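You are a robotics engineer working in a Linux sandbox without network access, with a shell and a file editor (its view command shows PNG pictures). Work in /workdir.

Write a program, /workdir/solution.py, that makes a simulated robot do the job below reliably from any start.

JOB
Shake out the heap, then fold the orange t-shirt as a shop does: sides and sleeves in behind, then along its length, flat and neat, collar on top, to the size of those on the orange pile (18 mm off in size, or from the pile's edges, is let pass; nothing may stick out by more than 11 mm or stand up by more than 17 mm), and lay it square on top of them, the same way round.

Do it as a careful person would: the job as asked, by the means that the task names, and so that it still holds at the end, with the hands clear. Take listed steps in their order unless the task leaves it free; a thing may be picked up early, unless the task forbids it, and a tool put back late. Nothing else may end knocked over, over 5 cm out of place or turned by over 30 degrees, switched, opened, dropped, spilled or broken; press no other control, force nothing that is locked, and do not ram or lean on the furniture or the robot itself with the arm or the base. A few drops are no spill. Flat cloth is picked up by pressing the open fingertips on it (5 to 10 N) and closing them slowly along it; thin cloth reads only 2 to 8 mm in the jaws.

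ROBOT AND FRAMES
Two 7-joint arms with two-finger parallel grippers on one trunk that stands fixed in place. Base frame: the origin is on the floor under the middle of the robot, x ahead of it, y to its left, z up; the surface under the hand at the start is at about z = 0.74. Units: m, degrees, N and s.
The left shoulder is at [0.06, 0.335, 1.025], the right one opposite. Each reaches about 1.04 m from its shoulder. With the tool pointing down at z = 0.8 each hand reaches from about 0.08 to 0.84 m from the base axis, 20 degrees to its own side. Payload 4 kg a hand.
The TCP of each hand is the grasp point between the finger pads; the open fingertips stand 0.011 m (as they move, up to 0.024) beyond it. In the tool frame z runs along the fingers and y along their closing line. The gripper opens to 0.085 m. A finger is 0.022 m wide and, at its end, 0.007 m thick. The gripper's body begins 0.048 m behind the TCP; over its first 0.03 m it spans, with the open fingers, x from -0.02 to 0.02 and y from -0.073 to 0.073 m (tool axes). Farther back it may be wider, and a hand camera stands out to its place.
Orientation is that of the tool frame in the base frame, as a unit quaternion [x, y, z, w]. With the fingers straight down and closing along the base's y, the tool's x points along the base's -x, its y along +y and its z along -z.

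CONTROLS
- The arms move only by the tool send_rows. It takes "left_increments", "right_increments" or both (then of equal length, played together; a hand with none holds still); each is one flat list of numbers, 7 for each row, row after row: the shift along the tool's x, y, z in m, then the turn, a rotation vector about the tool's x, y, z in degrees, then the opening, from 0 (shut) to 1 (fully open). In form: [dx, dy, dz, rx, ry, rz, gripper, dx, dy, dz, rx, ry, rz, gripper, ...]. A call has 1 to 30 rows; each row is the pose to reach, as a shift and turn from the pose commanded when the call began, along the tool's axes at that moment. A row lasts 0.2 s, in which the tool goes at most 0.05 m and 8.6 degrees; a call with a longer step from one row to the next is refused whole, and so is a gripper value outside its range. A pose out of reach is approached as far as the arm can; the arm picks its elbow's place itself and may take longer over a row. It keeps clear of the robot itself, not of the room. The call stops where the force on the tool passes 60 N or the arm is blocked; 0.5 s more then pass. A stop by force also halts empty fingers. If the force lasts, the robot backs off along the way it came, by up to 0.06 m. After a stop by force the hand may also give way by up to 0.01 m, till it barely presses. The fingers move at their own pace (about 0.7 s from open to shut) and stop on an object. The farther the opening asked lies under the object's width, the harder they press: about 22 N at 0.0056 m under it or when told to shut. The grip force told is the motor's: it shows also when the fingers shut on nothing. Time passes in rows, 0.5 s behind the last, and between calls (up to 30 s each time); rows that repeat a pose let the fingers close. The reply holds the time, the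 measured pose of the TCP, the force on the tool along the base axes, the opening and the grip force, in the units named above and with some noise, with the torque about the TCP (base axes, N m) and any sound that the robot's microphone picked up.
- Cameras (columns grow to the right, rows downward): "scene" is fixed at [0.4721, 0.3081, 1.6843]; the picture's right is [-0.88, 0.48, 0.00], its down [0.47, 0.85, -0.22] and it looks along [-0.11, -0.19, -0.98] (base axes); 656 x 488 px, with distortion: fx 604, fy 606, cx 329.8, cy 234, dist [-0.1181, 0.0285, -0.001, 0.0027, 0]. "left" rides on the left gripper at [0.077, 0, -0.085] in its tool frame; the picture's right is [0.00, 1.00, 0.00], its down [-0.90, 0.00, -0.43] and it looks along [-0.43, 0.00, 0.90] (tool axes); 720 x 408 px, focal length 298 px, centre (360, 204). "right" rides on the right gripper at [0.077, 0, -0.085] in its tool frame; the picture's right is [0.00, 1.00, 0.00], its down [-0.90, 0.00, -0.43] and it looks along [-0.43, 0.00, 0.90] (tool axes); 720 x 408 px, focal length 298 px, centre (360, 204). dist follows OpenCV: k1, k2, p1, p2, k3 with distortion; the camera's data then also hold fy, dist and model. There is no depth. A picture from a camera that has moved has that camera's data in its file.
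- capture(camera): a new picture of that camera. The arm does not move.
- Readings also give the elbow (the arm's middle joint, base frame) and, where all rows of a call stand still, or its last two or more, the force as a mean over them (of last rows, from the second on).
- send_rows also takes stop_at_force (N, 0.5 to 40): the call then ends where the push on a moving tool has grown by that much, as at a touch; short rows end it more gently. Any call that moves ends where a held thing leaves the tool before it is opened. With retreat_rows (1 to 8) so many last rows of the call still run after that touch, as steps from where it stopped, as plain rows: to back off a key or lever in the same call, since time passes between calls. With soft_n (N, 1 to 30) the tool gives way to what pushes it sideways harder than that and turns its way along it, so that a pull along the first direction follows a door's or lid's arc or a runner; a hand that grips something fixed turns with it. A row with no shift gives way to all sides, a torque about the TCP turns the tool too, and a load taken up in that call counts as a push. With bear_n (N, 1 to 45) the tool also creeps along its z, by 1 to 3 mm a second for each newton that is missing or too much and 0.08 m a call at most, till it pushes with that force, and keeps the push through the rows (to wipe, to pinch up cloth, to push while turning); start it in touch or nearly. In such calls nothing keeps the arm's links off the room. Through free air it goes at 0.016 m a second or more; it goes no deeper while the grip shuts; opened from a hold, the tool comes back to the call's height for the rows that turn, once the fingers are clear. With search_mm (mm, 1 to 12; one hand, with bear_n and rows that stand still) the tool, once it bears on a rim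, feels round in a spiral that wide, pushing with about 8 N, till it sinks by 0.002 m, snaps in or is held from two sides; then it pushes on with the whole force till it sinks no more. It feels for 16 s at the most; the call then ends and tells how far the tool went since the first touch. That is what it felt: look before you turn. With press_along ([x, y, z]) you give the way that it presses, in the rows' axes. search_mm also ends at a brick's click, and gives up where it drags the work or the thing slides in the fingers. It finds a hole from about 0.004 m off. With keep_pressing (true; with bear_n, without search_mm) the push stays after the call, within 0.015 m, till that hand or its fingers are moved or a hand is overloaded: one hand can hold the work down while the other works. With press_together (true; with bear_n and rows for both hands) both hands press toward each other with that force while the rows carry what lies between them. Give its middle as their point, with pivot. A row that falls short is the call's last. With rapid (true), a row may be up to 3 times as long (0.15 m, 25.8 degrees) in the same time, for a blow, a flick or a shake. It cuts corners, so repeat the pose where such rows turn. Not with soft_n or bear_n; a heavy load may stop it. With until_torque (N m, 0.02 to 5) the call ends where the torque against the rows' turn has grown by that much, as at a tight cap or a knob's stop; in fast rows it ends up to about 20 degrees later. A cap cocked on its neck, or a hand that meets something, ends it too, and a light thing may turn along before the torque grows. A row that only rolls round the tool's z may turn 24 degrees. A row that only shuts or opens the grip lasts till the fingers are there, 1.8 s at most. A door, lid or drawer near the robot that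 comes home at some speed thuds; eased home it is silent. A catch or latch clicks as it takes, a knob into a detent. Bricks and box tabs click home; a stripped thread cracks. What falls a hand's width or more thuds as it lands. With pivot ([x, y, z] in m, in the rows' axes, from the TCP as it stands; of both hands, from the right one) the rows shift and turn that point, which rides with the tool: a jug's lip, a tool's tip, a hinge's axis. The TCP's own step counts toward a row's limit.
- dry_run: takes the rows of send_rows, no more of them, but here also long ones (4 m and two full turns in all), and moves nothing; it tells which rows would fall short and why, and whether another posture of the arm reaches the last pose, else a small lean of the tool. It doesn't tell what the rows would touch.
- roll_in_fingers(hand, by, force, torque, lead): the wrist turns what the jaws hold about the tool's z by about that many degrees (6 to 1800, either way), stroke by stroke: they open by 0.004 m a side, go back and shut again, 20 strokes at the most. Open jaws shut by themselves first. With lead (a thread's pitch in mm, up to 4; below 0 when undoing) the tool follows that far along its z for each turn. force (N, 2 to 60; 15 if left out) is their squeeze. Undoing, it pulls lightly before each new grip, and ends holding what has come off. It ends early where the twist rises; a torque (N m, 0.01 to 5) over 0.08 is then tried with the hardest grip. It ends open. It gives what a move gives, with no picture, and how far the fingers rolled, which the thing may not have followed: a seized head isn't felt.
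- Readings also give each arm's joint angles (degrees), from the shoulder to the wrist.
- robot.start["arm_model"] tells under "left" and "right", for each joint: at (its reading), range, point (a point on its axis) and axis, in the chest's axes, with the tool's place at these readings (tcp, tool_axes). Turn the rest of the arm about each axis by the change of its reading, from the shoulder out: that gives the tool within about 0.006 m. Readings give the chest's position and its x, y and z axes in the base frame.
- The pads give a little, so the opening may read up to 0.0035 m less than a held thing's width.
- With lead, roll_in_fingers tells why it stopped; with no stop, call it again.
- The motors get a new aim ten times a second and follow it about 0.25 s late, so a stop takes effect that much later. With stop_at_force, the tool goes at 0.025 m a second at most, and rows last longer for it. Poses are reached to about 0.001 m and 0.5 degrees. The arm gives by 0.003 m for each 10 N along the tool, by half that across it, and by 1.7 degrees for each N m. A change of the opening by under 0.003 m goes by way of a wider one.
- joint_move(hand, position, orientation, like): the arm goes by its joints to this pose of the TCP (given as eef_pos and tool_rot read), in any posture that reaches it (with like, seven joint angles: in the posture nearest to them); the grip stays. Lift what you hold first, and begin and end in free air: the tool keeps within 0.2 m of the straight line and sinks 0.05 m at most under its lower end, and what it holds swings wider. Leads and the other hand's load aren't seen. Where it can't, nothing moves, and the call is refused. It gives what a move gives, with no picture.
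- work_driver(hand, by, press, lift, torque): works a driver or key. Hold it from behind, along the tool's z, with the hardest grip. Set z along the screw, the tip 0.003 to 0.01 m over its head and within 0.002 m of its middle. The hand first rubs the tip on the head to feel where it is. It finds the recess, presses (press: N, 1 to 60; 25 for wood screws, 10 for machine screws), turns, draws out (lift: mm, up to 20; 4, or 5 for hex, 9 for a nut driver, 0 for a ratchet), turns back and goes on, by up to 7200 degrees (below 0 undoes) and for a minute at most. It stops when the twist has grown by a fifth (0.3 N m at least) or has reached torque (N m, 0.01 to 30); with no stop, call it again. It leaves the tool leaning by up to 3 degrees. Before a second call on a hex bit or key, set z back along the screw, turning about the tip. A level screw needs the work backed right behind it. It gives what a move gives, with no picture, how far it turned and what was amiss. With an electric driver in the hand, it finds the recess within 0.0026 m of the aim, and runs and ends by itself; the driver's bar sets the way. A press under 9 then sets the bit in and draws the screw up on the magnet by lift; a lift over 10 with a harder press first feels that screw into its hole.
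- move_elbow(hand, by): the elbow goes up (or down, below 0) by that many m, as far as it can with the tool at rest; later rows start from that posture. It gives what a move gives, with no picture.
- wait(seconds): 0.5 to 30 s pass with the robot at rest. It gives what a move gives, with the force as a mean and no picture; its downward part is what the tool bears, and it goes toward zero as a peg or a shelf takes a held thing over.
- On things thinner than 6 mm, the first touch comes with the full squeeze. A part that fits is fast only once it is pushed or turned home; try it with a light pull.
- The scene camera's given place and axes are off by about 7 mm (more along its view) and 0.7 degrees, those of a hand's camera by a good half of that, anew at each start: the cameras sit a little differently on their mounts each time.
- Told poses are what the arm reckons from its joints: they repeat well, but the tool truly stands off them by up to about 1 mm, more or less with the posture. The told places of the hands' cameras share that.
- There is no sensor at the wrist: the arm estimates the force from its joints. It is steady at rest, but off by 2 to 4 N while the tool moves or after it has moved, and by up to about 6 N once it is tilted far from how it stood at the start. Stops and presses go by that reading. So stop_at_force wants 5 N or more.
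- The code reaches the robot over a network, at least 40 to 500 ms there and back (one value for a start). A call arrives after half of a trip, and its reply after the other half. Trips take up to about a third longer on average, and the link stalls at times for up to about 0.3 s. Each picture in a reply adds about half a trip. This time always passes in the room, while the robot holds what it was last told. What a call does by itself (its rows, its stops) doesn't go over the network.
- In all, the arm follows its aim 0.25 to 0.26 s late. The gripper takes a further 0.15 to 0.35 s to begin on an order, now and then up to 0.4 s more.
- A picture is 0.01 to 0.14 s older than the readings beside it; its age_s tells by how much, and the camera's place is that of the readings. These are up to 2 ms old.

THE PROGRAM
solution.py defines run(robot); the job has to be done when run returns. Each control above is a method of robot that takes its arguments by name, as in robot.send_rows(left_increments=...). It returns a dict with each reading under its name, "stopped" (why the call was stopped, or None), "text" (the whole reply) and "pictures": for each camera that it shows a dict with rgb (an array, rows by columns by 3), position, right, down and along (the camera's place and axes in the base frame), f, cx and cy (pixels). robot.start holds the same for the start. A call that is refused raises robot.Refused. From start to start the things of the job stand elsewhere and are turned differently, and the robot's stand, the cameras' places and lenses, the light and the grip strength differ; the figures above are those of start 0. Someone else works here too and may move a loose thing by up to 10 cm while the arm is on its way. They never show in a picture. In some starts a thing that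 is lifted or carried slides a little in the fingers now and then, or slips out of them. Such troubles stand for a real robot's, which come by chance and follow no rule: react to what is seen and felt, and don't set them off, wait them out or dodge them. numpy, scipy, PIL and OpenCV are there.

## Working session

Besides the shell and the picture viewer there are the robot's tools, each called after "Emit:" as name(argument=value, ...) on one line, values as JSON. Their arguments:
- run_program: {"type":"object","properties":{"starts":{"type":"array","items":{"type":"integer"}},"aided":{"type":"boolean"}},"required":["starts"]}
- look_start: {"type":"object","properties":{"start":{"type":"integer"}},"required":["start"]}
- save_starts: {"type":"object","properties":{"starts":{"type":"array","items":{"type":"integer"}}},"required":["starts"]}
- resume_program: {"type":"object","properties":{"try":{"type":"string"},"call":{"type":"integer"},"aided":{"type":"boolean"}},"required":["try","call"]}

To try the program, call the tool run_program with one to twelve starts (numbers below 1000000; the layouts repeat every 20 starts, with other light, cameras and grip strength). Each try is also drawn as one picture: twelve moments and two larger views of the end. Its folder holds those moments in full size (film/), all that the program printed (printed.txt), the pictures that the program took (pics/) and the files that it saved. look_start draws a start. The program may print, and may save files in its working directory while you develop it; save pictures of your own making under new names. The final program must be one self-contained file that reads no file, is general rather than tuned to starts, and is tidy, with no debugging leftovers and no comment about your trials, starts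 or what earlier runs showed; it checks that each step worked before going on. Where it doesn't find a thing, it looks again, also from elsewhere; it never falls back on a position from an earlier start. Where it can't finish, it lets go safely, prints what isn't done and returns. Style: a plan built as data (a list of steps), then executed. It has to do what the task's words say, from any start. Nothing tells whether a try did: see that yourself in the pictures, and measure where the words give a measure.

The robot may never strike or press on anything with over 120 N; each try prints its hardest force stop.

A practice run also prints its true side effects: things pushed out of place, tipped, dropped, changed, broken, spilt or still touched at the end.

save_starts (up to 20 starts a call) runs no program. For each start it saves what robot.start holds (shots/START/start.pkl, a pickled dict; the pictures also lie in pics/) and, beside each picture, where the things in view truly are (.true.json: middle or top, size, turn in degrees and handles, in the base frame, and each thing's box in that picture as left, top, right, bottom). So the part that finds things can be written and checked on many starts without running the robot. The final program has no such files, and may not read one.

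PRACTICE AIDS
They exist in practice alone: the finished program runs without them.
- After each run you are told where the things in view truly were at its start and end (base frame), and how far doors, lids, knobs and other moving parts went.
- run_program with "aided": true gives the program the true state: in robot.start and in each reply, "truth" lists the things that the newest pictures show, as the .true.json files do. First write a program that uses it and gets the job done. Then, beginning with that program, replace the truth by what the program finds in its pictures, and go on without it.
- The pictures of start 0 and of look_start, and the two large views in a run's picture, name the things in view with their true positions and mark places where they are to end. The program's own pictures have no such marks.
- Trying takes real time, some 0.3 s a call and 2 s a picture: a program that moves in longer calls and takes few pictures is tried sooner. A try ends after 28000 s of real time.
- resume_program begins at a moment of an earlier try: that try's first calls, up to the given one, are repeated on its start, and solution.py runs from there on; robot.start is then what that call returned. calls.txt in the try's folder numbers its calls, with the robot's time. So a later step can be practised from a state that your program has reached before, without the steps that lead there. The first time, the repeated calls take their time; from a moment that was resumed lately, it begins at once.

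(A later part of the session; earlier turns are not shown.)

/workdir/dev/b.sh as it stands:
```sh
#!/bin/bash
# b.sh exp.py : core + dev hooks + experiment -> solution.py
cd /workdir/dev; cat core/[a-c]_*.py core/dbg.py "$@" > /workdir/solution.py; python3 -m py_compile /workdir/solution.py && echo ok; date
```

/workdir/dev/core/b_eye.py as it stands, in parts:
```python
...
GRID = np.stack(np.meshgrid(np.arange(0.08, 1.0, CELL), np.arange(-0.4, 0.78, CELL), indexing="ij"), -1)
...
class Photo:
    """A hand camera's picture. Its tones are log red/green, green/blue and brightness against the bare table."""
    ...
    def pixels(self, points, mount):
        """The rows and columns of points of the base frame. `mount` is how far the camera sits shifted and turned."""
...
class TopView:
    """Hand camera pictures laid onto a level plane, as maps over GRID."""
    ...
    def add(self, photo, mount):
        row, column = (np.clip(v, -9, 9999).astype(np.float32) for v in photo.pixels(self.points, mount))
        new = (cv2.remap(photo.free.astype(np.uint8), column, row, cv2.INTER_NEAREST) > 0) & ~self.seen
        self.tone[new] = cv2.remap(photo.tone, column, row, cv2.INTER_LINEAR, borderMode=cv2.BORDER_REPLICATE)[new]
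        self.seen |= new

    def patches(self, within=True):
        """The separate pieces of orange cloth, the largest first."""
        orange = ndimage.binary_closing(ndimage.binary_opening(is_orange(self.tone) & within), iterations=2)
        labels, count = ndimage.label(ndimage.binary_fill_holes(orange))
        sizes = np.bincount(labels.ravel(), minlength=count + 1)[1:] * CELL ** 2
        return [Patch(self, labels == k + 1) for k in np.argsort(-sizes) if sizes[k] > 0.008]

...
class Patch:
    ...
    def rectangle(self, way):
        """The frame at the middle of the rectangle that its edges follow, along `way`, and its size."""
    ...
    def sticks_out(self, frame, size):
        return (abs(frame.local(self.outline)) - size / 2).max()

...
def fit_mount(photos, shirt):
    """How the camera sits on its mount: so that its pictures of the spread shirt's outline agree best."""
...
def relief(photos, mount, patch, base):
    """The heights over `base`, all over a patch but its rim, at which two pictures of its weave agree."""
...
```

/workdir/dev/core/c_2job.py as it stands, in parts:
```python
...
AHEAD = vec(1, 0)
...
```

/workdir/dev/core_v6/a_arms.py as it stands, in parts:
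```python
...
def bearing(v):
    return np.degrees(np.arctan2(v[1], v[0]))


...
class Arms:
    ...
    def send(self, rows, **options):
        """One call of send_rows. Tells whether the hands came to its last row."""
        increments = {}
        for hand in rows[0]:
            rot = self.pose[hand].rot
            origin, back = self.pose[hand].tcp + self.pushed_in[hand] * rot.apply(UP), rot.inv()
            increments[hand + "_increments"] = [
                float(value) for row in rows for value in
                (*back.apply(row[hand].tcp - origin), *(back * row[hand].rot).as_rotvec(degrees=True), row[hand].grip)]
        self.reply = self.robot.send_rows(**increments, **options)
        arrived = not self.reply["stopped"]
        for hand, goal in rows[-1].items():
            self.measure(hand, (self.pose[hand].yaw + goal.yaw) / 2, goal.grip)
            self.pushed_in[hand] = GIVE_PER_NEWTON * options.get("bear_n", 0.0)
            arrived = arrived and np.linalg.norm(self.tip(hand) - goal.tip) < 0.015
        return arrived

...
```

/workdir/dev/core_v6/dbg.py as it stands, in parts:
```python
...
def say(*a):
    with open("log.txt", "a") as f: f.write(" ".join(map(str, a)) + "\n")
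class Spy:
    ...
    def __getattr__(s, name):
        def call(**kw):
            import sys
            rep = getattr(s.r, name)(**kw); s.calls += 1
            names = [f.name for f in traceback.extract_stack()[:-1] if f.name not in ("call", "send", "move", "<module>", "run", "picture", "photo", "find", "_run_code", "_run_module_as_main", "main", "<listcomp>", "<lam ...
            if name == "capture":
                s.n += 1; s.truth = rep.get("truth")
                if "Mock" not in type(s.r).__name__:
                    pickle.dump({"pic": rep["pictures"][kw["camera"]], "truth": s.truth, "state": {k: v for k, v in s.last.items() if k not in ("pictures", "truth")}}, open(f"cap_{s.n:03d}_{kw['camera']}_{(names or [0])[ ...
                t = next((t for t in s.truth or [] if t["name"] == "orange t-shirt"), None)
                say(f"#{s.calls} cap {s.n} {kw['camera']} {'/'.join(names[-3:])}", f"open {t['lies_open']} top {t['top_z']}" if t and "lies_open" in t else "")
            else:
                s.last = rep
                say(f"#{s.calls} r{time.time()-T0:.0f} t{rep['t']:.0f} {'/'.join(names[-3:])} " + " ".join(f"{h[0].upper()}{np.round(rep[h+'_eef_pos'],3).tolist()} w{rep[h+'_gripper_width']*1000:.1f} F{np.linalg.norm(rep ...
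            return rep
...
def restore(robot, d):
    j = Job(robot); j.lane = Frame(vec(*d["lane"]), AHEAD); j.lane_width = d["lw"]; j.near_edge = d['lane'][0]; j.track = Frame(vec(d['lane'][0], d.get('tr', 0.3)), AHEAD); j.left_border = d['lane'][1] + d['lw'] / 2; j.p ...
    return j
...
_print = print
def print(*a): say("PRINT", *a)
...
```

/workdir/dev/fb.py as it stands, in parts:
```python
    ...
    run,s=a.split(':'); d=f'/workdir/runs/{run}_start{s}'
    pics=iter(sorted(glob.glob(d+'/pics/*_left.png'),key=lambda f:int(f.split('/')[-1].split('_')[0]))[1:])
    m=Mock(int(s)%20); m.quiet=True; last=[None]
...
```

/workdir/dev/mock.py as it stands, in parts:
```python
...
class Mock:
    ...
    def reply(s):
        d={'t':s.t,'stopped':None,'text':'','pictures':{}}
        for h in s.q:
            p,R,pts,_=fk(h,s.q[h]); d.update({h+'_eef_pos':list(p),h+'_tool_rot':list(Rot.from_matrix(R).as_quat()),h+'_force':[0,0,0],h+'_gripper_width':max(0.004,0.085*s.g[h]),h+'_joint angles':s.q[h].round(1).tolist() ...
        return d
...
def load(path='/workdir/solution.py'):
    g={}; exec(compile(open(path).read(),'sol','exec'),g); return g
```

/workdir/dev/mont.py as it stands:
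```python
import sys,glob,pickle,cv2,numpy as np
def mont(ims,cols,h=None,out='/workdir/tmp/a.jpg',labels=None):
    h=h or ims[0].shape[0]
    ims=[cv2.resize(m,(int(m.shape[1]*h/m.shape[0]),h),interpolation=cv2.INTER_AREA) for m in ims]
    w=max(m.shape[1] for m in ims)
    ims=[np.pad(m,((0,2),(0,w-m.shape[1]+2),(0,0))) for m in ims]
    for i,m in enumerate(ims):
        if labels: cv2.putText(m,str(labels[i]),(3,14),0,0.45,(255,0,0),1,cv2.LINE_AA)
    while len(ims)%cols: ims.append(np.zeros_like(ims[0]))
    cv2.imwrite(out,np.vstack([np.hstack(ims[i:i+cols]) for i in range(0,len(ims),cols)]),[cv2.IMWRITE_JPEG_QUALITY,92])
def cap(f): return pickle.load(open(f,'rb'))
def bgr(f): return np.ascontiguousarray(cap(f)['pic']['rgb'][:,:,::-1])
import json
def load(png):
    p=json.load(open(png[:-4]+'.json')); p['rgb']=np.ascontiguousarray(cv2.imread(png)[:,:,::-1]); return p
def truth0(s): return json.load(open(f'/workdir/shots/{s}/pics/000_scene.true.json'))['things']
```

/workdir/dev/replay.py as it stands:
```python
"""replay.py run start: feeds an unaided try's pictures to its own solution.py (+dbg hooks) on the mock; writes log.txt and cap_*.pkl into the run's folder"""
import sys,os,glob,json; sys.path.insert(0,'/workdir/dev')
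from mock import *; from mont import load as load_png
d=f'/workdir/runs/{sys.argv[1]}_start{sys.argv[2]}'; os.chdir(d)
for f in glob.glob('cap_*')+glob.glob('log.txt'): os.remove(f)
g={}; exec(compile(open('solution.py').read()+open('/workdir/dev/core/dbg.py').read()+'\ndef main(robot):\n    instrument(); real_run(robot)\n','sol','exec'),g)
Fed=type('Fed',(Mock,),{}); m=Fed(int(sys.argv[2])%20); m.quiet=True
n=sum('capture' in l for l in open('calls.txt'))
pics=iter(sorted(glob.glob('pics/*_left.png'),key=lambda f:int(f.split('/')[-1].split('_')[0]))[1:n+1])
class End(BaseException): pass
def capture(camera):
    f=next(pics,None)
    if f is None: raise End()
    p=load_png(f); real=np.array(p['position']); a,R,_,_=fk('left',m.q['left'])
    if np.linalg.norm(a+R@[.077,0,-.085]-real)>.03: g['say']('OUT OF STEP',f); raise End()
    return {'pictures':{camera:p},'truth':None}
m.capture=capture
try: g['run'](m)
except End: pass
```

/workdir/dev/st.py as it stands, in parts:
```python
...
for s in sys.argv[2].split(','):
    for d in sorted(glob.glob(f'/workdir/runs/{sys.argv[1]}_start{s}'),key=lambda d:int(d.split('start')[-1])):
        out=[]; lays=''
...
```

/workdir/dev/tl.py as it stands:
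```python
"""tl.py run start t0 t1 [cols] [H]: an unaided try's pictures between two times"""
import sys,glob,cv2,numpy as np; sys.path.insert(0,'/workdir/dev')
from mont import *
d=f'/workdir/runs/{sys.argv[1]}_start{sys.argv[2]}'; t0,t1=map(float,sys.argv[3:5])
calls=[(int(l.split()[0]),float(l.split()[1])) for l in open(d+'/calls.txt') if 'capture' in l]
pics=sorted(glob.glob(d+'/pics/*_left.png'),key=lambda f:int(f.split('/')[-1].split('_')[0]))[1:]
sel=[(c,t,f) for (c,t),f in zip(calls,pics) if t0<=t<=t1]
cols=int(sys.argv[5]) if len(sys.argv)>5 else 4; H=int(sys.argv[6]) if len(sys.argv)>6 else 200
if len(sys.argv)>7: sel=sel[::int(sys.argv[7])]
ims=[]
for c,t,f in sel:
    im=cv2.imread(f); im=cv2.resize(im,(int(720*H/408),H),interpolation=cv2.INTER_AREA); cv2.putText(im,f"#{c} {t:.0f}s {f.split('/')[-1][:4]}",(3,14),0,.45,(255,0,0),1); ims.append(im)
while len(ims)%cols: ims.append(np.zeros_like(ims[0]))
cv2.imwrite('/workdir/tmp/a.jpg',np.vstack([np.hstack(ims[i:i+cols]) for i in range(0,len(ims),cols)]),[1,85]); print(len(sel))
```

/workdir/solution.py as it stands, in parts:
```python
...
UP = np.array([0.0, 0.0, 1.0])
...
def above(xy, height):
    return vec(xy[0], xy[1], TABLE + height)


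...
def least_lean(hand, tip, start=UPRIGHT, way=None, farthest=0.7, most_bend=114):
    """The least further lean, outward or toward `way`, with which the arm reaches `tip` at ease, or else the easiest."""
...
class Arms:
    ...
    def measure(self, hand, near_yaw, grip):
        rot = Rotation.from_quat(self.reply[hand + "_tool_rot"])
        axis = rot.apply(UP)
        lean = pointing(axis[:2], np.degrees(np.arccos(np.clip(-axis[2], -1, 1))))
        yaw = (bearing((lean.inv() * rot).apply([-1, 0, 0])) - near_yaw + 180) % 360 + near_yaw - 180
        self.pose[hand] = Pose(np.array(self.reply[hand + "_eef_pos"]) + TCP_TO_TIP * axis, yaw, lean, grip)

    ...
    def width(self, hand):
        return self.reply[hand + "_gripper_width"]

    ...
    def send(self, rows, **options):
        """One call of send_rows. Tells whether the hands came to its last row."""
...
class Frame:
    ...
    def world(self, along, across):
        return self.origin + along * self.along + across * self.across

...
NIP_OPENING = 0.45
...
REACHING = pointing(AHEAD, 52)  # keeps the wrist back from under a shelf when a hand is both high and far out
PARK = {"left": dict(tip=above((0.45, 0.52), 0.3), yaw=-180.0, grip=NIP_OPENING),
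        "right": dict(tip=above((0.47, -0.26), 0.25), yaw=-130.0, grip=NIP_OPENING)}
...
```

Emit:
run_program(starts=[163,168,170,176,161,165,169,173,174,172,175,178])

```text
start 163: the program ran to its end; ended at 292 s after 138 calls; force stops 0; side effects: none; picture: runs/071_start163/film.png
truly, at the start (base frame, m): orange t-shirt middle [0.444, 0.322, 0.776], its own corners (two of the hem, then the upper outer ends) [[0.371, 0.326, 0.743], [0.456, 0.343, 0.76], [0.46, 0.221, 0.741], [0.39, 0.399, 0.741]], the middle of its top edge [0.537, 0.274, 0.742], 17% lying open; folded orange t-shirt middle [0.393, -0.039, 0.771], turned -99.0 degrees; folded orange t-shirt middle [0.402, -0.044, 0.75], turned -102.0 degrees
truly, at the end (base frame, m): orange t-shirt middle [0.374, -0.04, 0.793], its own corners (two of the hem, then the upper outer ends) [[0.509, -0.029, 0.791], [0.487, -0.114, 0.792], [0.351, -0.017, 0.8], [0.333, -0.017, 0.793]], the middle of its top edge [0.492, -0.06, 0.787], 28% lying open; folded orange t-shirt middle [0.393, -0.039, 0.771], turned -99.0 degrees; shirt tub middle [0.64, -0.355, 0.775], turned 0.0 degrees; folded orange t-shirt middle [0.402, -0.044, 0.75], turned -102.0 degrees
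The shirt lies folded on the pile.

start 168: the program ran to its end; ended at 371 s after 151 calls; force stops 0; side effects: none; picture: runs/071_start168/film.png
truly, at the start (base frame, m): orange t-shirt middle [0.444, 0.322, 0.776], its own corners (two of the hem, then the upper outer ends) [[0.371, 0.326, 0.743], [0.456, 0.343, 0.76], [0.46, 0.221, 0.741], [0.39, 0.399, 0.741]], the middle of its top edge [0.537, 0.274, 0.742], 17% lying open; folded orange t-shirt middle [0.435, -0.053, 0.771], turned -96.0 degrees; folded orange t-shirt middle [0.444, -0.056, 0.75], turned -99.0 degrees
truly, at the end (base frame, m): orange t-shirt middle [0.419, -0.053, 0.793], its own corners (two of the hem, then the upper outer ends) [[0.559, -0.026, 0.791], [0.534, -0.136, 0.789], [0.411, -0.029, 0.791], [0.371, -0.059, 0.786]], the middle of its top edge [0.533, -0.061, 0.788], 30% lying open; shirt tub middle [0.59, -0.361, 0.775], turned -2.0 degrees; folded orange t-shirt middle [0.443, -0.056, 0.75], turned -100.0 degrees
The shirt lies folded on the pile.

start 170: the program ran to its end; ended at 1237 s after 567 calls; force stops 0; side effects: none; picture: runs/071_start170/film.png
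truly, at the start (base frame, m): orange t-shirt middle [0.436, 0.308, 0.776], its own corners (two of the hem, then the upper outer ends) [[0.509, 0.304, 0.743], [0.424, 0.287, 0.76], [0.42, 0.409, 0.741], [0.49, 0.231, 0.741]], the middle of its top edge [0.343, 0.356, 0.742], 17% lying open; folded orange t-shirt middle [0.421, -0.026, 0.771], turned -70.0 degrees; folded orange t-shirt middle [0.43, -0.014, 0.75], turned -73.0 degrees; pink wiping cloth middle [0.575, 0.759, 0.766], its own corners [[0.61, 0.67, 0.754], [0.599, 0.741, 0.745], [0.541, 0.881, 0.786], [0.613, 0.7, 0.777]], 24% lying open; grey school sock middle [0.396, 0.814, 0.748], its own corners (two of the hem, then the upper outer ends) [[0.43, 0.956, 0.749], [0.33, 0.82, 0.749], [0.406, 0.662, 0.75], [0.455, 0.69, 0.751]], the middle of its top edge [0.4, 0.842, 0.745], 100% lying open; sock tray middle [0.35, 0.813, 0.746], turned -90.0 degrees; grey school sock middle [0.312, 0.814, 0.748], its own corners (two of the hem, then the upper outer ends) [[0.347, 0.956, 0.749], [0.246, 0.82, 0.749], [0.322, 0.662, 0.75], [0.371, 0.69, 0.751]], the middle of its top edge [0.316, 0.842, 0.745], 100% lying open; washing tray middle [0.595, 0.813, 0.757], turned -90.0 degrees
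truly, at the end (base frame, m): orange t-shirt middle [0.403, -0.033, 0.793], its own corners (two of the hem, then the upper outer ends) [[0.509, 0.052, 0.787], [0.53, -0.045, 0.79], [0.409, -0.013, 0.79], [0.386, -0.064, 0.786]], the middle of its top edge [0.514, -0.001, 0.789], 29% lying open; folded orange t-shirt middle [0.406, -0.03, 0.771], turned -73.0 degrees; shirt tub middle [0.639, -0.358, 0.775], turned -3.0 degrees; folded orange t-shirt middle [0.427, -0.014, 0.75], turned -73.0 degrees
smooth_right: a move fell short (out of reach).
Not right yet: smooth out the right sleeve.
Not right yet: lay it on the pile.
take_stock: the cloth is not in sight.
take_stock: the cloth is not in sight.
Not right yet: shake out the heap.
Not right yet: shake out the heap.
The shirt lies folded on the pile.

start 176: the program ran to its end; ended at 472 s after 196 calls; force stops 0; side effects: none; picture: runs/071_start176/film.png
truly, at the start (base frame, m): orange t-shirt middle [0.436, 0.308, 0.776], its own corners (two of the hem, then the upper outer ends) [[0.509, 0.304, 0.743], [0.424, 0.287, 0.76], [0.42, 0.409, 0.741], [0.49, 0.231, 0.741]], the middle of its top edge [0.343, 0.356, 0.742], 17% lying open; folded orange t-shirt middle [0.437, -0.046, 0.771], turned -77.0 degrees; folded orange t-shirt middle [0.447, -0.033, 0.75], turned -80.0 degrees; pink wiping cloth middle [0.576, 0.758, 0.766], its own corners [[0.61, 0.67, 0.754], [0.599, 0.741, 0.745], [0.541, 0.881, 0.786], [0.614, 0.699, 0.777]], 24% lying open; grey school sock middle [0.396, 0.814, 0.748], its own corners (two of the hem, then the upper outer ends) [[0.431, 0.955, 0.749], [0.33, 0.82, 0.749], [0.406, 0.662, 0.75], [0.455, 0.69, 0.751]], the middle of its top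 edge [0.401, 0.842, 0.745], 100% lying open; sock tray middle [0.35, 0.813, 0.746], turned -90.0 degrees; grey school sock middle [0.312, 0.814, 0.748], its own corners (two of the hem, then the upper outer ends) [[0.347, 0.955, 0.749], [0.246, 0.82, 0.749], [0.322, 0.662, 0.75], [0.371, 0.69, 0.751]], the middle of its top edge [0.317, 0.842, 0.745], 100% lying open; washing tray middle [0.595, 0.813, 0.757], turned -90.0 degrees; blue wiping cloth middle [0.595, 0.9, 0.762], its own corners [[0.639, 0.883, 0.745], [0.583, 0.809, 0.746], [0.58, 0.938, 0.775], [0.653, 0.986, 0.757]], 24% lying open
truly, at the end (base frame, m): orange t-shirt middle [0.42, -0.051, 0.793], its own corners (two of the hem, then the upper outer ends) [[0.541, 0.02, 0.795], [0.55, -0.084, 0.793], [0.404, -0.047, 0.796], [0.354, -0.058, 0.794]], the middle of its top edge [0.53, -0.019, 0.787], 30% lying open; shirt tub middle [0.659, -0.36, 0.775], turned -1.0 degrees
The shirt lies folded on the pile.

start 161: the program ran to its end; ended at 333 s after 155 calls; force stops 0; side effects: none; picture: runs/071_start161/film.png
truly, at the start (base frame, m): orange t-shirt middle [0.444, 0.322, 0.776], its own corners (two of the hem, then the upper outer ends) [[0.371, 0.326, 0.743], [0.456, 0.343, 0.76], [0.46, 0.221, 0.741], [0.39, 0.399, 0.741]], the middle of its top edge [0.537, 0.274, 0.742], 17% lying open; folded orange t-shirt middle [0.396, -0.075, 0.771], turned -79.0 degrees; folded orange t-shirt middle [0.407, -0.063, 0.75], turned -81.0 degrees
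truly, at the end (base frame, m): orange t-shirt middle [0.383, -0.077, 0.793], its own corners (two of the hem, then the upper outer ends) [[0.51, -0.006, 0.786], [0.511, -0.098, 0.794], [0.389, -0.052, 0.801], [0.359, -0.111, 0.786]], the middle of its top edge [0.484, -0.036, 0.789], 29% lying open; folded orange t-shirt middle [0.396, -0.075, 0.771], turned -79.0 degrees; shirt tub middle [0.619, -0.357, 0.775], turned 1.0 degrees; folded orange t-shirt middle [0.407, -0.063, 0.75], turned -81.0 degrees
The shirt lies folded on the pile.

start 165: the program ran to its end; ended at 660 s after 254 calls; force stops 1, the hardest at 99 N; side effects: none; picture: runs/071_start165/film.png
truly, at the start (base frame, m): orange t-shirt middle [0.444, 0.322, 0.776], its own corners (two of the hem, then the upper outer ends) [[0.371, 0.326, 0.743], [0.456, 0.344, 0.76], [0.459, 0.221, 0.741], [0.39, 0.399, 0.741]], the middle of its top edge [0.537, 0.274, 0.742], 17% lying open; folded orange t-shirt middle [0.434, -0.054, 0.771], turned -90.0 degrees; folded orange t-shirt middle [0.443, -0.051, 0.75], turned -92.0 degrees
truly, at the end (base frame, m): orange t-shirt middle [0.462, 0.322, 0.765], its own corners (two of the hem, then the upper outer ends) [[0.361, 0.328, 0.742], [0.44, 0.336, 0.75], [0.586, 0.297, 0.775], [0.385, 0.402, 0.741]], the middle of its top edge [0.542, 0.274, 0.742], 20% lying open; shirt tub middle [0.623, -0.359, 0.775], turned 2.0 degrees; folded orange t-shirt middle [0.434, -0.054, 0.771], turned -90.0 degrees; folded orange t-shirt middle [0.443, -0.051, 0.75], turned -92.0 degrees
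shake_out: the left hand has no cloth in it.
Not right yet: shake out the heap.
shake_out: the left hand has no cloth in it.
Not right yet: shake out the heap.
shake_out: the left hand has no cloth in it.
Not right yet: shake out the heap.
shake_out: the left hand has no cloth in it.
Not right yet: shake out the heap.
shake_out: the left hand has no cloth in it.
Not right yet: shake out the heap.
shake_out: the left hand has no cloth in it.
Not right yet: shake out the heap.
shake_out: the left hand has no cloth in it.
Not right yet: shake out the heap.
shake_out: the left hand has no cloth in it.
Not right yet: shake out the heap.
shake_out: the left hand has no cloth in it.
Not right yet: shake out the heap.
shake_out: the left hand has no cloth in it.
Not right yet: shake out the heap.
shake_out: the left hand has no cloth in it.
Not right yet: shake out the heap.
shake_out: the left hand has no cloth in it.
Not right yet: shake out the heap.
Not done: shake out the heap; lay the shirt flat; turn it face down; smooth out the right sleeve; fold in the right side and sleeve; smooth out the left sleeve; fold in the left side and sleeve; slide the shirt alongside the pile; fold the shirt along its length; slide it in line with the pile; lay it on the pile

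start 169: the program ran to its end; ended at 352 s after 154 calls; force stops 1, the hardest at 60 N; side effects: none; picture: runs/071_start169/film.png
truly, at the start (base frame, m): orange t-shirt middle [0.436, 0.308, 0.776], its own corners (two of the hem, then the upper outer ends) [[0.509, 0.304, 0.743], [0.424, 0.287, 0.76], [0.42, 0.409, 0.741], [0.49, 0.231, 0.741]], the middle of its top edge [0.343, 0.356, 0.742], 17% lying open; folded orange t-shirt middle [0.399, -0.084, 0.771], turned -84.0 degrees; folded orange t-shirt middle [0.411, -0.076, 0.75], turned -87.0 degrees
truly, at the end (base frame, m): orange t-shirt middle [0.38, -0.09, 0.792], its own corners (two of the hem, then the upper outer ends) [[0.517, -0.015, 0.785], [0.516, -0.143, 0.791], [0.352, -0.077, 0.794], [0.332, -0.1, 0.786]], the middle of its top edge [0.493, -0.069, 0.788], 32% lying open; shirt tub middle [0.627, -0.362, 0.775], turned -1.0 degrees; folded orange t-shirt middle [0.411, -0.077, 0.75], turned -86.0 degrees
The shirt lies folded on the pile.

start 173: the program ran to its end; ended at 381 s after 177 calls; force stops 0; side effects: none; picture: runs/071_start173/film.png
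truly, at the start (base frame, m): orange t-shirt middle [0.494, 0.322, 0.776], its own corners (two of the hem, then the upper outer ends) [[0.421, 0.326, 0.743], [0.506, 0.344, 0.76], [0.509, 0.221, 0.741], [0.44, 0.399, 0.741]], the middle of its top edge [0.587, 0.275, 0.742], 17% lying open; folded orange t-shirt middle [0.463, -0.072, 0.771], turned -73.0 degrees; folded orange t-shirt middle [0.473, -0.059, 0.75], turned -76.0 degrees; grey school sock middle [0.362, 0.814, 0.748], its own corners (two of the hem, then the upper outer ends) [[0.397, 0.956, 0.749], [0.296, 0.82, 0.749], [0.372, 0.662, 0.75], [0.421, 0.69, 0.751]], the middle of its top edge [0.366, 0.842, 0.745], 100% lying open; grey school sock middle [0.446, 0.814, 0.748], its own corners (two of the hem, then the upper outer ends) [[0.48, 0.956, 0.749], [0.38, 0.82, 0.749], [0.456, 0.662, 0.75], [0.505, 0.69, 0.751]], the middle of its top edge [0.45, 0.842, 0.745], 100% lying open; sock tray middle [0.4, 0.813, 0.746], turned -90.0 degrees; pink wiping cloth middle [0.625, 0.759, 0.766], its own corners [[0.66, 0.67, 0.754], [0.649, 0.741, 0.745], [0.591, 0.881, 0.786], [0.663, 0.7, 0.777]], 24% lying open; washing tray middle [0.645, 0.813, 0.757], turned -90.0 degrees
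truly, at the end (base frame, m): orange t-shirt middle [0.444, -0.074, 0.792], its own corners (two of the hem, then the upper outer ends) [[0.563, 0.001, 0.794], [0.58, -0.09, 0.792], [0.436, -0.043, 0.793], [0.411, -0.094, 0.786]], the middle of its top edge [0.549, -0.036, 0.788], 30% lying open; folded orange t-shirt middle [0.46, -0.072, 0.771], turned -74.0 degrees; folded orange t-shirt middle [0.473, -0.059, 0.75], turned -76.0 degrees; shirt tub middle [0.665, -0.358, 0.775], turned 2.0 degrees
The shirt lies folded on the pile.

start 174: the program ran to its end; ended at 1003 s after 410 calls; force stops 0; side effects: none; picture: runs/071_start174/film.png
truly, at the start (base frame, m): orange t-shirt middle [0.536, 0.258, 0.776], its own corners (two of the hem, then the upper outer ends) [[0.609, 0.254, 0.743], [0.524, 0.237, 0.76], [0.52, 0.359, 0.741], [0.59, 0.181, 0.741]], the middle of its top edge [0.443, 0.306, 0.742], 17% lying open; grey school sock middle [0.496, 0.764, 0.748], its own corners (two of the hem, then the upper outer ends) [[0.531, 0.905, 0.749], [0.43, 0.77, 0.749], [0.506, 0.612, 0.75], [0.555, 0.64, 0.751]], the middle of its top edge [0.501, 0.792, 0.745], 100% lying open; grey school sock middle [0.412, 0.764, 0.748], its own corners (two of the hem, then the upper outer ends) [[0.447, 0.905, 0.749], [0.346, 0.77, 0.749], [0.422, 0.612, 0.75], [0.471, 0.64, 0.751]], the middle of its top edge [0.417, 0.792, 0.745], 100% lying open; sock tray middle [0.45, 0.763, 0.746], turned -90.0 degrees; folded orange t-shirt middle [0.543, -0.087, 0.771], turned -84.0 degrees; pink wiping cloth middle [0.676, 0.708, 0.766], its own corners [[0.71, 0.62, 0.754], [0.699, 0.691, 0.745], [0.641, 0.831, 0.786], [0.714, 0.649,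 0.777]], 24% lying open; folded orange t-shirt middle [0.555, -0.078, 0.75], turned -86.0 degrees; washing tray middle [0.695, 0.763, 0.757], turned -90.0 degrees; blue wiping cloth middle [0.695, 0.85, 0.762], its own corners [[0.739, 0.833, 0.745], [0.683, 0.759, 0.746], [0.68, 0.888, 0.775], [0.753, 0.936, 0.757]], 24% lying open
truly, at the end (base frame, m): orange t-shirt middle [0.523, -0.09, 0.792], its own corners (two of the hem, then the upper outer ends) [[0.656, -0.037, 0.793], [0.659, -0.142, 0.791], [0.523, -0.052, 0.794], [0.483, -0.095, 0.792]], the middle of its top edge [0.634, -0.076, 0.788], 30% lying open; folded orange t-shirt middle [0.535, -0.088, 0.771], turned -86.0 degrees; folded orange t-shirt middle [0.555, -0.078, 0.75], turned -86.0 degrees; shirt tub middle [0.749, -0.408, 0.775], turned -1.0 degrees
Not right yet: lay it on the pile.
take_stock: the cloth is not in sight.
take_stock: the cloth is not in sight.
The shirt lies folded on the pile.

start 172: the program ran to its end; ended at 326 s after 143 calls; force stops 0; side effects: none; picture: runs/071_start172/film.png
truly, at the start (base frame, m): orange t-shirt middle [0.444, 0.322, 0.776], its own corners (two of the hem, then the upper outer ends) [[0.371, 0.326, 0.743], [0.456, 0.343, 0.76], [0.46, 0.221, 0.741], [0.39, 0.399, 0.741]], the middle of its top edge [0.537, 0.274, 0.742], 17% lying open; folded orange t-shirt middle [0.414, -0.054, 0.771], turned -63.0 degrees; folded orange t-shirt middle [0.42, -0.045, 0.75], turned -66.0 degrees; grey school sock middle [0.396, 0.814, 0.748], its own corners (two of the hem, then the upper outer ends) [[0.431, 0.955, 0.749], [0.33, 0.82, 0.749], [0.406, 0.662, 0.75], [0.455, 0.69, 0.751]], the middle of its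 top edge [0.401, 0.842, 0.745], 100% lying open; grey school sock middle [0.312, 0.814, 0.748], its own corners (two of the hem, then the upper outer ends) [[0.347, 0.955, 0.749], [0.246, 0.82, 0.749], [0.322, 0.662, 0.75], [0.371, 0.69, 0.751]], the middle of its top edge [0.317, 0.842, 0.745], 100% lying open
truly, at the end (base frame, m): orange t-shirt middle [0.395, -0.062, 0.793], its own corners (two of the hem, then the upper outer ends) [[0.502, 0.026, 0.79], [0.538, -0.05, 0.794], [0.364, -0.06, 0.796], [0.334, -0.086, 0.79]], the middle of its top edge [0.496, -0.009, 0.787], 30% lying open; folded orange t-shirt middle [0.414, -0.054, 0.771], turned -63.0 degrees; shirt tub middle [0.64, -0.355, 0.775], turned 0.0 degrees; folded orange t-shirt middle [0.42, -0.045, 0.75], turned -66.0 degrees
The shirt lies folded on the pile.

start 175: the program ran to its end; ended at 389 s after 172 calls; force stops 0; side effects: none; picture: runs/071_start175/film.png
truly, at the start (base frame, m): orange t-shirt middle [0.436, 0.308, 0.776], its own corners (two of the hem, then the upper outer ends) [[0.509, 0.304, 0.743], [0.424, 0.287, 0.76], [0.42, 0.409, 0.741], [0.49, 0.231, 0.741]], the middle of its top edge [0.343, 0.356, 0.742], 17% lying open; folded orange t-shirt middle [0.394, -0.072, 0.771], turned -79.0 degrees; folded orange t-shirt middle [0.405, -0.059, 0.75], turned -82.0 degrees; pink wiping cloth middle [0.575, 0.759, 0.766], its own corners [[0.61, 0.67, 0.754], [0.599, 0.741, 0.745], [0.541, 0.881, 0.786], [0.613, 0.7, 0.777]], 24% lying open; grey school sock middle [0.396, 0.814, 0.748], its own corners (two of the hem, then the upper outer ends) [[0.43, 0.956, 0.749], [0.33, 0.82, 0.749], [0.406, 0.662, 0.75], [0.455, 0.69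, 0.751]], the middle of its top edge [0.4, 0.842, 0.745], 100% lying open; washing tray middle [0.595, 0.813, 0.757], turned -90.0 degrees; sock tray middle [0.35, 0.813, 0.746], turned -90.0 degrees; grey school sock middle [0.312, 0.814, 0.748], its own corners (two of the hem, then the upper outer ends) [[0.347, 0.956, 0.749], [0.246, 0.82, 0.749], [0.322, 0.662, 0.75], [0.371, 0.69, 0.751]], the middle of its top edge [0.316, 0.842, 0.745], 100% lying open
truly, at the end (base frame, m): orange t-shirt middle [0.376, -0.075, 0.792], its own corners (two of the hem, then the upper outer ends) [[0.502, 0.002, 0.792], [0.517, -0.096, 0.796], [0.337, -0.046, 0.799], [0.333, -0.077, 0.786]], the middle of its top edge [0.488, -0.059, 0.788], 30% lying open; shirt tub middle [0.612, -0.364, 0.775], turned 1.0 degrees; folded orange t-shirt middle [0.405, -0.059, 0.75], turned -82.0 degrees
The shirt lies folded on the pile.

start 178: the program ran to its end; ended at 956 s after 434 calls; force stops 0; side effects: none; picture: runs/071_start178/film.png
truly, at the start (base frame, m): orange t-shirt middle [0.444, 0.322, 0.776], its own corners (two of the hem, then the upper outer ends) [[0.371, 0.326, 0.743], [0.456, 0.343, 0.76], [0.46, 0.221, 0.741], [0.39, 0.399, 0.741]], the middle of its top edge [0.537, 0.274, 0.742], 17% lying open; folded orange t-shirt middle [0.402, -0.089, 0.771], turned -81.0 degrees; pink wiping cloth middle [0.576, 0.758, 0.766], its own corners [[0.61, 0.67, 0.754], [0.599, 0.741, 0.745], [0.541, 0.881, 0.786], [0.614, 0.699, 0.777]], 24% lying open; folded orange t-shirt middle [0.413, -0.078, 0.75], turned -84.0 degrees; grey school sock middle [0.396, 0.814, 0.748], its own corners (two of the hem, then the upper outer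 ends) [[0.431, 0.955, 0.749], [0.33, 0.82, 0.749], [0.406, 0.662, 0.75], [0.455, 0.69, 0.751]], the middle of its top edge [0.401, 0.842, 0.745], 100% lying open; washing tray middle [0.595, 0.813, 0.757], turned -90.0 degrees; sock tray middle [0.35, 0.813, 0.746], turned -90.0 degrees; grey school sock middle [0.312, 0.814, 0.748], its own corners (two of the hem, then the upper outer ends) [[0.347, 0.955, 0.749], [0.246, 0.82, 0.749], [0.322, 0.662, 0.75], [0.371, 0.69, 0.751]], the middle of its top edge [0.317, 0.842, 0.745], 100% lying open
truly, at the end (base frame, m): orange t-shirt middle [0.386, -0.093, 0.792], its own corners (two of the hem, then the upper outer ends) [[0.521, -0.036, 0.787], [0.51, -0.125, 0.794], [0.382, -0.06, 0.799], [0.365, -0.119, 0.786]], the middle of its top edge [0.493, -0.068, 0.789], 30% lying open; folded orange t-shirt middle [0.395, -0.089, 0.771], turned -83.0 degrees; shirt tub middle [0.638, -0.357, 0.775], turned -2.0 degrees; folded orange t-shirt middle [0.412, -0.078, 0.75], turned -84.0 degrees
Not right yet: smooth out the left sleeve.
Not right yet: smooth out the left sleeve.
The shirt lies folded on the pile.
```

```bash
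cd /workdir/dev; (for s in 163 168 170 176 161 169 173 174 172 175 178; do python3 replay.py 071 $s > /tmp/rp_$s.txt 2>&1 & done; wait); for s in 163 168 170 176 161 169 173 174 172 175 178; do echo -n "$s: "; grep -E "^M (packet|heights)|OUT OF" ../runs/071_start$s/log.txt | tail -2 | cut -c1-100 | tr '\n' ' '; tail -1 ../runs/071_start$s/log.txt | cut -c1-40; done; head -48 ../runs/071_start165/calls.txt | tr '\n' ';' | sed 's/send_rows/r/g; s/move_elbow/e/g'; python3 tl.py 071 165 0 330 5 175
```

```text
163: M packet [237, 214] out 5 pile [233, 212] off [-3, -5] 0.3 over 7 let 760 M heights [15, 27, 35, 39, 40] sure 0.84 PRINT The shirt lies folded on the pile.
168: M packet [236, 219] out 5 pile [232, 209] off [-2, -1] -0.1 over 6 let 774 M heights [15, 24, 33, 36, 37] sure 0.86 PRINT The shirt lies folded on the pile.
170: OUT OF STEP pics/097_left.png OUT OF STEP pics/097_left.png
176: M packet [240, 225] out 5 pile [232, 209] off [-2, -3] -0.8 over 10 let 764 M heights [10, 23, 30, 34, 35] sure 0.85 PRINT The shirt lies folded on the pile.
161: M packet [245, 213] out 4 pile [233, 211] off [0, 0] -0.0 over 6 let 762 M heights [16, 27, 34, 39, 40] sure 0.85 PRINT The shirt lies folded on the pile.
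169: M packet [241, 222] out 3 pile [230, 208] off [-3, 0] -1.4 over 8 let 765 M heights [6, 18, 27, 29, 31] sure 0.85 PRINT The shirt lies folded on the pile.
173: M packet [247, 213] out 4 pile [233, 211] off [-4, 0] -1.0 over 8 let 775 M heights [14, 25, 30, 32, 33] sure 0.86 PRINT The shirt lies folded on the pile.
174: M packet [246, 212] out 3 pile [239, 212] off [-1, -3] 0.3 over 3 let 787 M heights [10, 22, 30, 35, 35] sure 0.86 PRINT The shirt lies folded on the pile.
172: M packet [245, 213] out 3 pile [231, 207] off [-2, -2] -0.5 over 8 let 855 M heights [8, 21, 30, 35, 36] sure 0.83 PRINT The shirt lies folded on the pile.
175: M heights [5, 16, 25, 32, 33] sure 0.86 M heights [7, 19, 26, 31, 31] sure 0.86 PRINT The shirt lies folded on the pile.
178: M packet [244, 218] out 5 pile [232, 210] off [-3, -3] -2.2 over 9 let 763 M heights [13, 23, 29, 32, 33] sure 0.86 PRINT The shirt lies folded on the pile.
1 3.8 s r;2 4.0 s capture;3 5.3 s e;4 8.4 s r;5 8.6 s capture;6 9.8 s e;7 12.9 s r;8 13.1 s capture;9 16.5 s r;10 19.2 s r;11 21.9 s r;12 42.8 s r;13 43.8 s e;14 46.3 s r;15 47.3 s e;16 50.3 s r;17 50.5 s capture;18 51.7 s e;19 54.7 s r;20 54.9 s capture;21 56.1 s e;22 59.2 s r;23 59.4 s capture;24 63.2 s r;25 65.9 s r;26 68.9 s r;27 70.2 s r;28 72.9 s r;29 75.2 s r;30 76.6 s r;31 79.3 s r;32 95.8 s r;33 96.8 s e;34 99.7 s r;35 100.7 s e;36 104.4 s r;37 104.6 s capture;38 105.8 s e;39 106.8 s e;40 110.1 s r;41 110.3 s capture;42 111.5 s e;43 114.6 s r;44 114.8 s capture;45 118.5 s r;46 121.2 s r;47 124.2 s r;48 125.6 s r;19
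```

View /workdir/tmp/a.jpg

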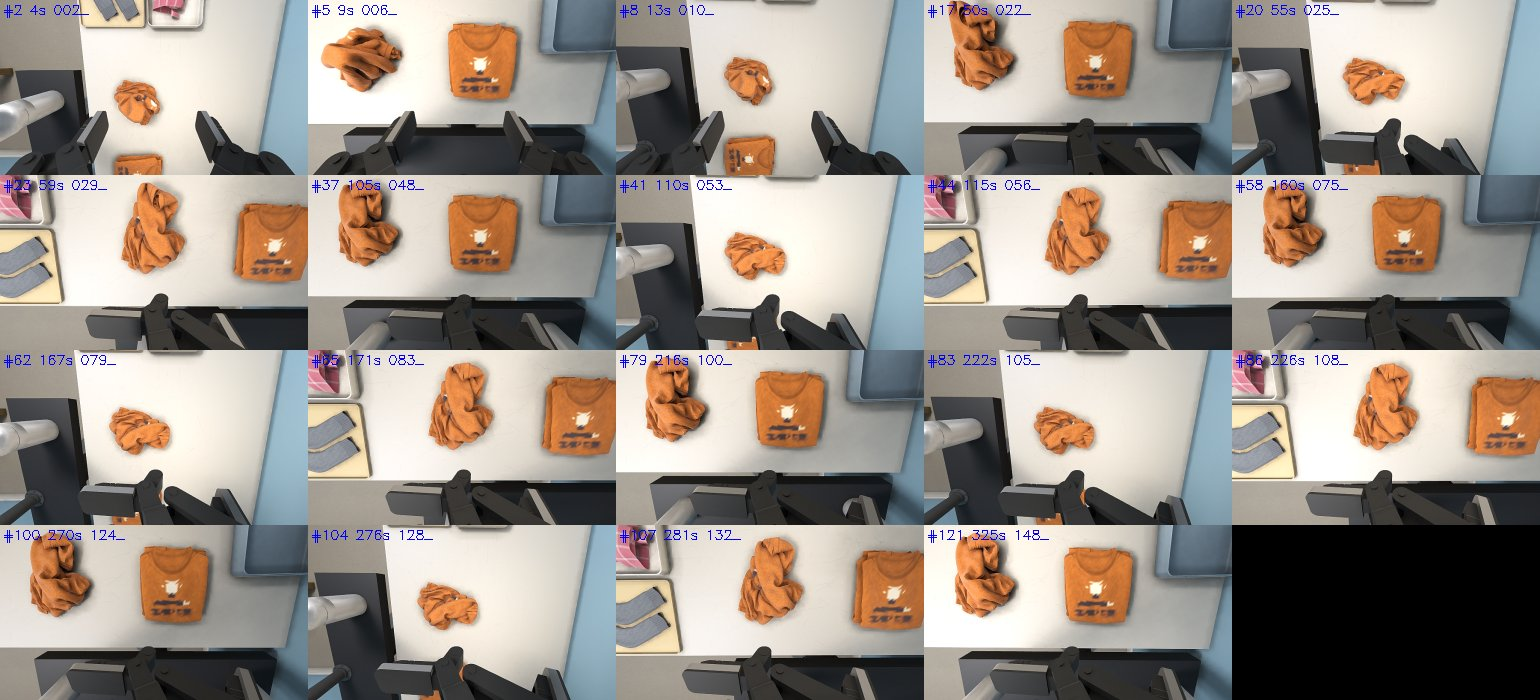

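```bash
cd /workdir/dev; cat > chk.py <<'E'
"""chk.py run starts: measures the end state from an unaided try's own last pictures"""
import sys,glob,cv2; sys.path.insert(0,'/workdir/dev')
from mock import *; from mont import load as lp
g=load(); globals().update({k:v for k,v in g.items() if not k.startswith('__')})
ims=[]
for s in sys.argv[2].split(','):
    d=f'/workdir/runs/{sys.argv[1]}_start{s}'
    pics=sorted(glob.glob(d+'/pics/*_left.png'),key=lambda f:int(f.split('/')[-1].split('_')[0]))[1:]
    for i,f in enumerate(pics):
        if lp(f)['right'][0]<-0.9 and lp(f)['down'][1]>0.5: break
    for i in range(3,len(pics)):
        if lp(pics[i])['right'][0]*lp(pics[0])['right'][0]<-0.5: break
    v=TopView(.004); v.add(Photo(lp(pics[i+1])),np.zeros(6)); sh=v.patches(GRID[...,1]>0.1)[0]
    mount=fit_mount([Photo(lp(f)) for f in pics[i-2:i+1]],sh)
    v=TopView(.052); v.add(Photo(lp(pics[-1])),mount); pa=v.patches()[0]; fr,size=pa.rectangle(AHEAD)
    out=[]
    for a,b in ((-2,-1),(-4,-3),(-3,-1),(-3,-2)):
        try: h=relief([Photo(lp(pics[a])),Photo(lp(pics[b]))],mount,pa,.04); p=np.percentile(h,[50,99.7,100])*1000; out.append(f'{p[0]:.0f}/{p[1]:.0f}/{p[2]:.0f}')
        except Trouble: out.append('-')
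    print(s,'mid',fr.origin.round(3),'turn',round(bearing(fr.along),1),'size',(size*1000).round(),'out',round(pa.sticks_out(fr,size)*1000),'h',out)
    ph=Photo(lp(pics[-1])); X,Y=np.meshgrid(np.arange(.16,-.16,-.0011),np.arange(.14,-.14,-.0011),indexing='ij'); P=np.dstack([X+fr.origin[0],Y+fr.origin[1],0*X+.795])
    r,c=(x.astype(np.float32) for x in ph.pixels(P,mount)); im=cv2.remap(ph.camera['rgb'],c,r,cv2.INTER_CUBIC)[...,::-1].copy(); cv2.putText(im,s,(3,16),0,.6,(255,0,0),2); ims.append(im)
while len(ims)%6: ims.append(0*ims[0])
cv2.imwrite('/workdir/tmp/a.jpg',np.vstack([np.hstack(ims[i:i+6]) for i in range(0,len(ims),6)]))
E
python3 chk.py 071 163,168,170,176,161,169,173,174,172,175,178; grep "^M packet" ../runs/071_start175/log.txt | tail -1; head -24 ../runs/071_start169/calls.txt | tr '\n' ';' | sed 's/send_rows/r/g; s/move_elbow/e/g'; echo; head -24 ../runs/071_start175/calls.txt | tr '\n' ';' | sed 's/send_rows/r/g; s/move_elbow/e/g'
```

```text
163 mid [ 0.389 -0.045] turn -10.6 size [238. 211.] out 4 h ['26/39/40', '-', '26/39/60', '25/40/42']
168 mid [ 0.433 -0.055] turn -7.4 size [238. 218.] out 4 h ['23/37/38', '20/64/64', '22/35/35', '24/40/42']
170 mid [ 0.413 -0.031] turn 16.6 size [233. 212.] out 3 h ['21/32/32', '28/64/64', '19/30/36', '24/41/56']
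176 mid [ 0.435 -0.05 ] turn 10.9 size [241. 225.] out 5 h ['23/35/35', '-', '24/35/36', '23/35/44']
161 mid [ 0.394 -0.077] turn 10.8 size [246. 211.] out 4 h ['27/40/41', '-', '19/34/35', '43/59/63']
169 mid [ 0.396 -0.088] turn 4.1 size [242. 223.] out 3 h ['19/31/31', '-', '15/28/28', '26/41/53']
173 mid [ 0.458 -0.071] turn 14.7 size [248. 213.] out 2 h ['25/33/33', '-', '24/33/38', '27/39/43']
174 mid [ 0.538 -0.09 ] turn 4.0 size [248. 212.] out 2 h ['22/35/64', '46/64/64', '21/34/57', '24/38/38']
172 mid [ 0.414 -0.057] turn 25.5 size [245. 213.] out 4 h ['21/36/37', '-', '20/38/41', '23/53/64']
175 mid [ 0.393 -0.069] turn 10.3 size [241. 218.] out 5 h ['18/31/32', '16/33/34', '16/30/30', '17/30/61']
178 mid [ 0.398 -0.092] turn 6.0 size [246. 219.] out 4 h ['23/33/45', '-', '22/32/33', '25/39/52']
M packet [239, 218] out 5 pile [230, 207] off [-1, -1] 0.1 over 7 let 831
1 4.0 s r;2 4.2 s capture;3 5.4 s e;4 9.3 s r;5 9.5 s capture;6 10.7 s e;7 12.8 s r;8 13.0 s capture;9 14.2 s e;10 16.7 s r;11 16.9 s capture;12 18.1 s e;13 22.0 s r;14 22.2 s capture;15 26.5 s r;16 29.2 s r;17 31.8 s r;18 34.0 s r;19 35.7 s r;20 40.0 s r;21 42.4 s r;22 43.5 s e;23 46.6 s r;24 46.8 s capture;
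1 1.6 s e;2 5.5 s r;3 5.7 s capture;4 6.8 s e;5 10.0 s r;6 10.2 s capture;7 11.4 s e;8 12.7 s r;9 12.9 s capture;10 14.2 s e;11 16.7 s r;12 16.9 s capture;13 18.1 s e;14 22.0 s r;15 22.2 s capture;16 26.5 s r;17 29.2 s r;18 33.5 s r;19 35.1 s r;20 40.2 s r;21 42.5 s r;22 43.5 s e;23 46.8 s r;24 47.0 s capture;
```

View /workdir/tmp/a.jpg

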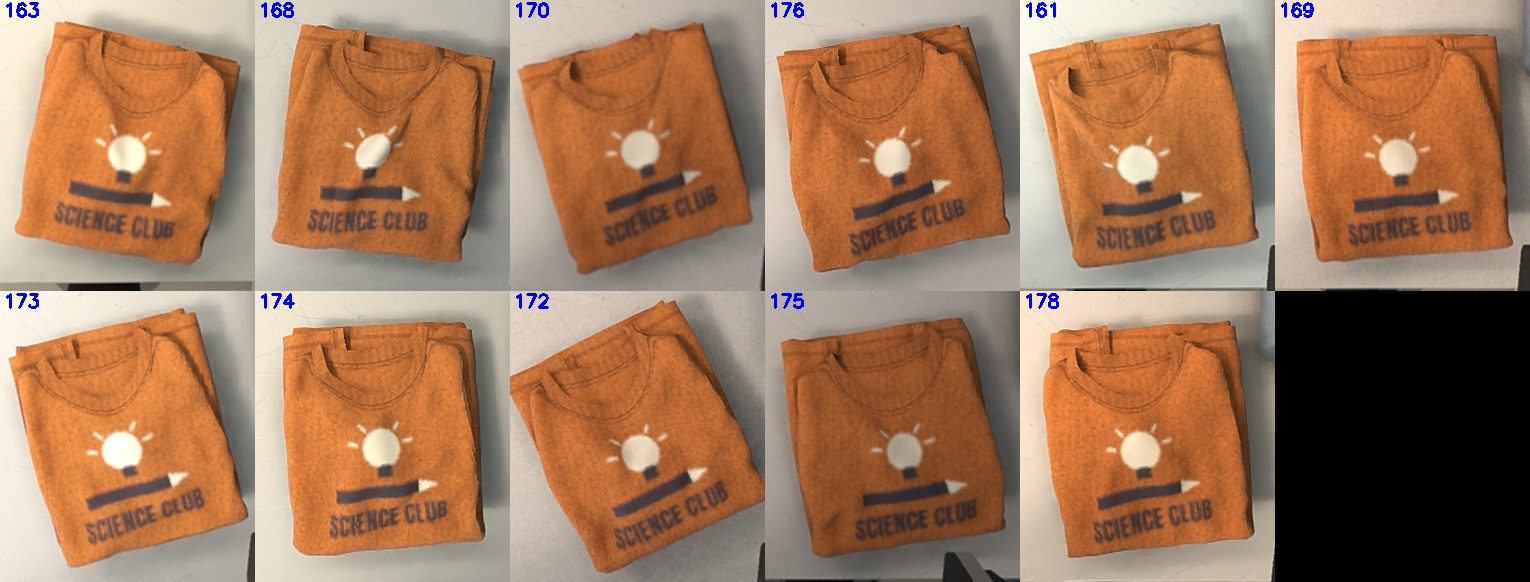

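```bash
cd /workdir/dev; python3 replay.py 071 165 >/dev/null 2>&1; ST=$(grep -m1 STATE ../runs/071_start165/log.txt | cut -d' ' -f2-); cat > x25.py <<E
S = $ST
def main(robot):
    j = restore(robot, S); h = j.hands; h.pushed_in["left"] = 0.0021; h.measure("left", -170, 0.0); h.measure("right", -130, NIP_OPENING)
    say("start", h.tip("left"), h.width("left"))
    tip = above(j.lane.world(0.38, 0.1), 0.58)
    legs = {**PARK, "left": dict(tip=h.tip("left") + 0.22 * UP)}, {"left": dict(tip=tip, yaw=-180.0, lean=least_lean("left", tip, REACHING))}
    rows = h.rows(legs, STEP, 8.2); say("rows", len(rows))
    while rows:
        part, rows = rows[:CHUNK], rows[CHUNK:]
        ok = h.send(part); _print(np.round(h.tip("left"), 3), round(h.width("left") * 1000, 1), np.round(h.reply["left_force"]), h.reply["stopped"])
        if not ok: break
    robot.capture(camera="left"); robot.capture(camera="scene")
E
echo 'STEP, CHUNK = 0.048, 30' > xp.py; sh b.sh x25.py xp.py; head -c 300 x25.py
```

```text
ok
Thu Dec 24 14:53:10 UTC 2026
S = {'tr': 0.299, 'lane': [0.208, 0.344], 'lw': 0.572, 'pile': [0.431, -0.052], 'pa': [1.0, 0.0], 'ps': [0.232, 0.206], 'mount': [0.0, 0.0, 0.0, 0.0, 0.0, 0.0]}
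def main(robot):
    j = restore(robot, S); h = j.hands; h.pushed_in["left"] = 0.0021; h.measure("left", -170, 0.0); h.measure("right", -13
```

Emit:
resume_program(try="071_start165", call=10)

```text
start 165: the program ran to its end; ended at 24 s after 3 calls; force stops 0; side effects: club tee is still touched; picture: runs/072_start165/film.png
truly, at the start (base frame, m): orange t-shirt middle [0.444, 0.322, 0.776], its own corners (two of the hem, then the upper outer ends) [[0.371, 0.326, 0.743], [0.456, 0.344, 0.76], [0.459, 0.221, 0.741], [0.39, 0.399, 0.741]], the middle of its top edge [0.537, 0.274, 0.742], 17% lying open; folded orange t-shirt middle [0.434, -0.054, 0.771], turned -90.0 degrees; folded orange t-shirt middle [0.443, -0.051, 0.75], turned -92.0 degrees
truly, at the end (base frame, m): orange t-shirt middle [0.6, 0.446, 1.078], its own corners (two of the hem, then the upper outer ends) [[0.635, 0.409, 0.855], [0.586, 0.451, 1.021], [0.588, 0.432, 1.308], [0.571, 0.475, 0.857]], the middle of its top edge [0.66, 0.408, 1.067], 10% lying open; shirt tub middle [0.623, -0.359, 0.775], turned 2.0 degrees; folded orange t-shirt middle [0.434, -0.054, 0.771], turned -90.0 degrees; folded orange t-shirt middle [0.443, -0.051, 0.75], turned -92.0 degrees
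[0.589 0.444 1.32 ] 3.7 [-0. -1. -0.] None
```

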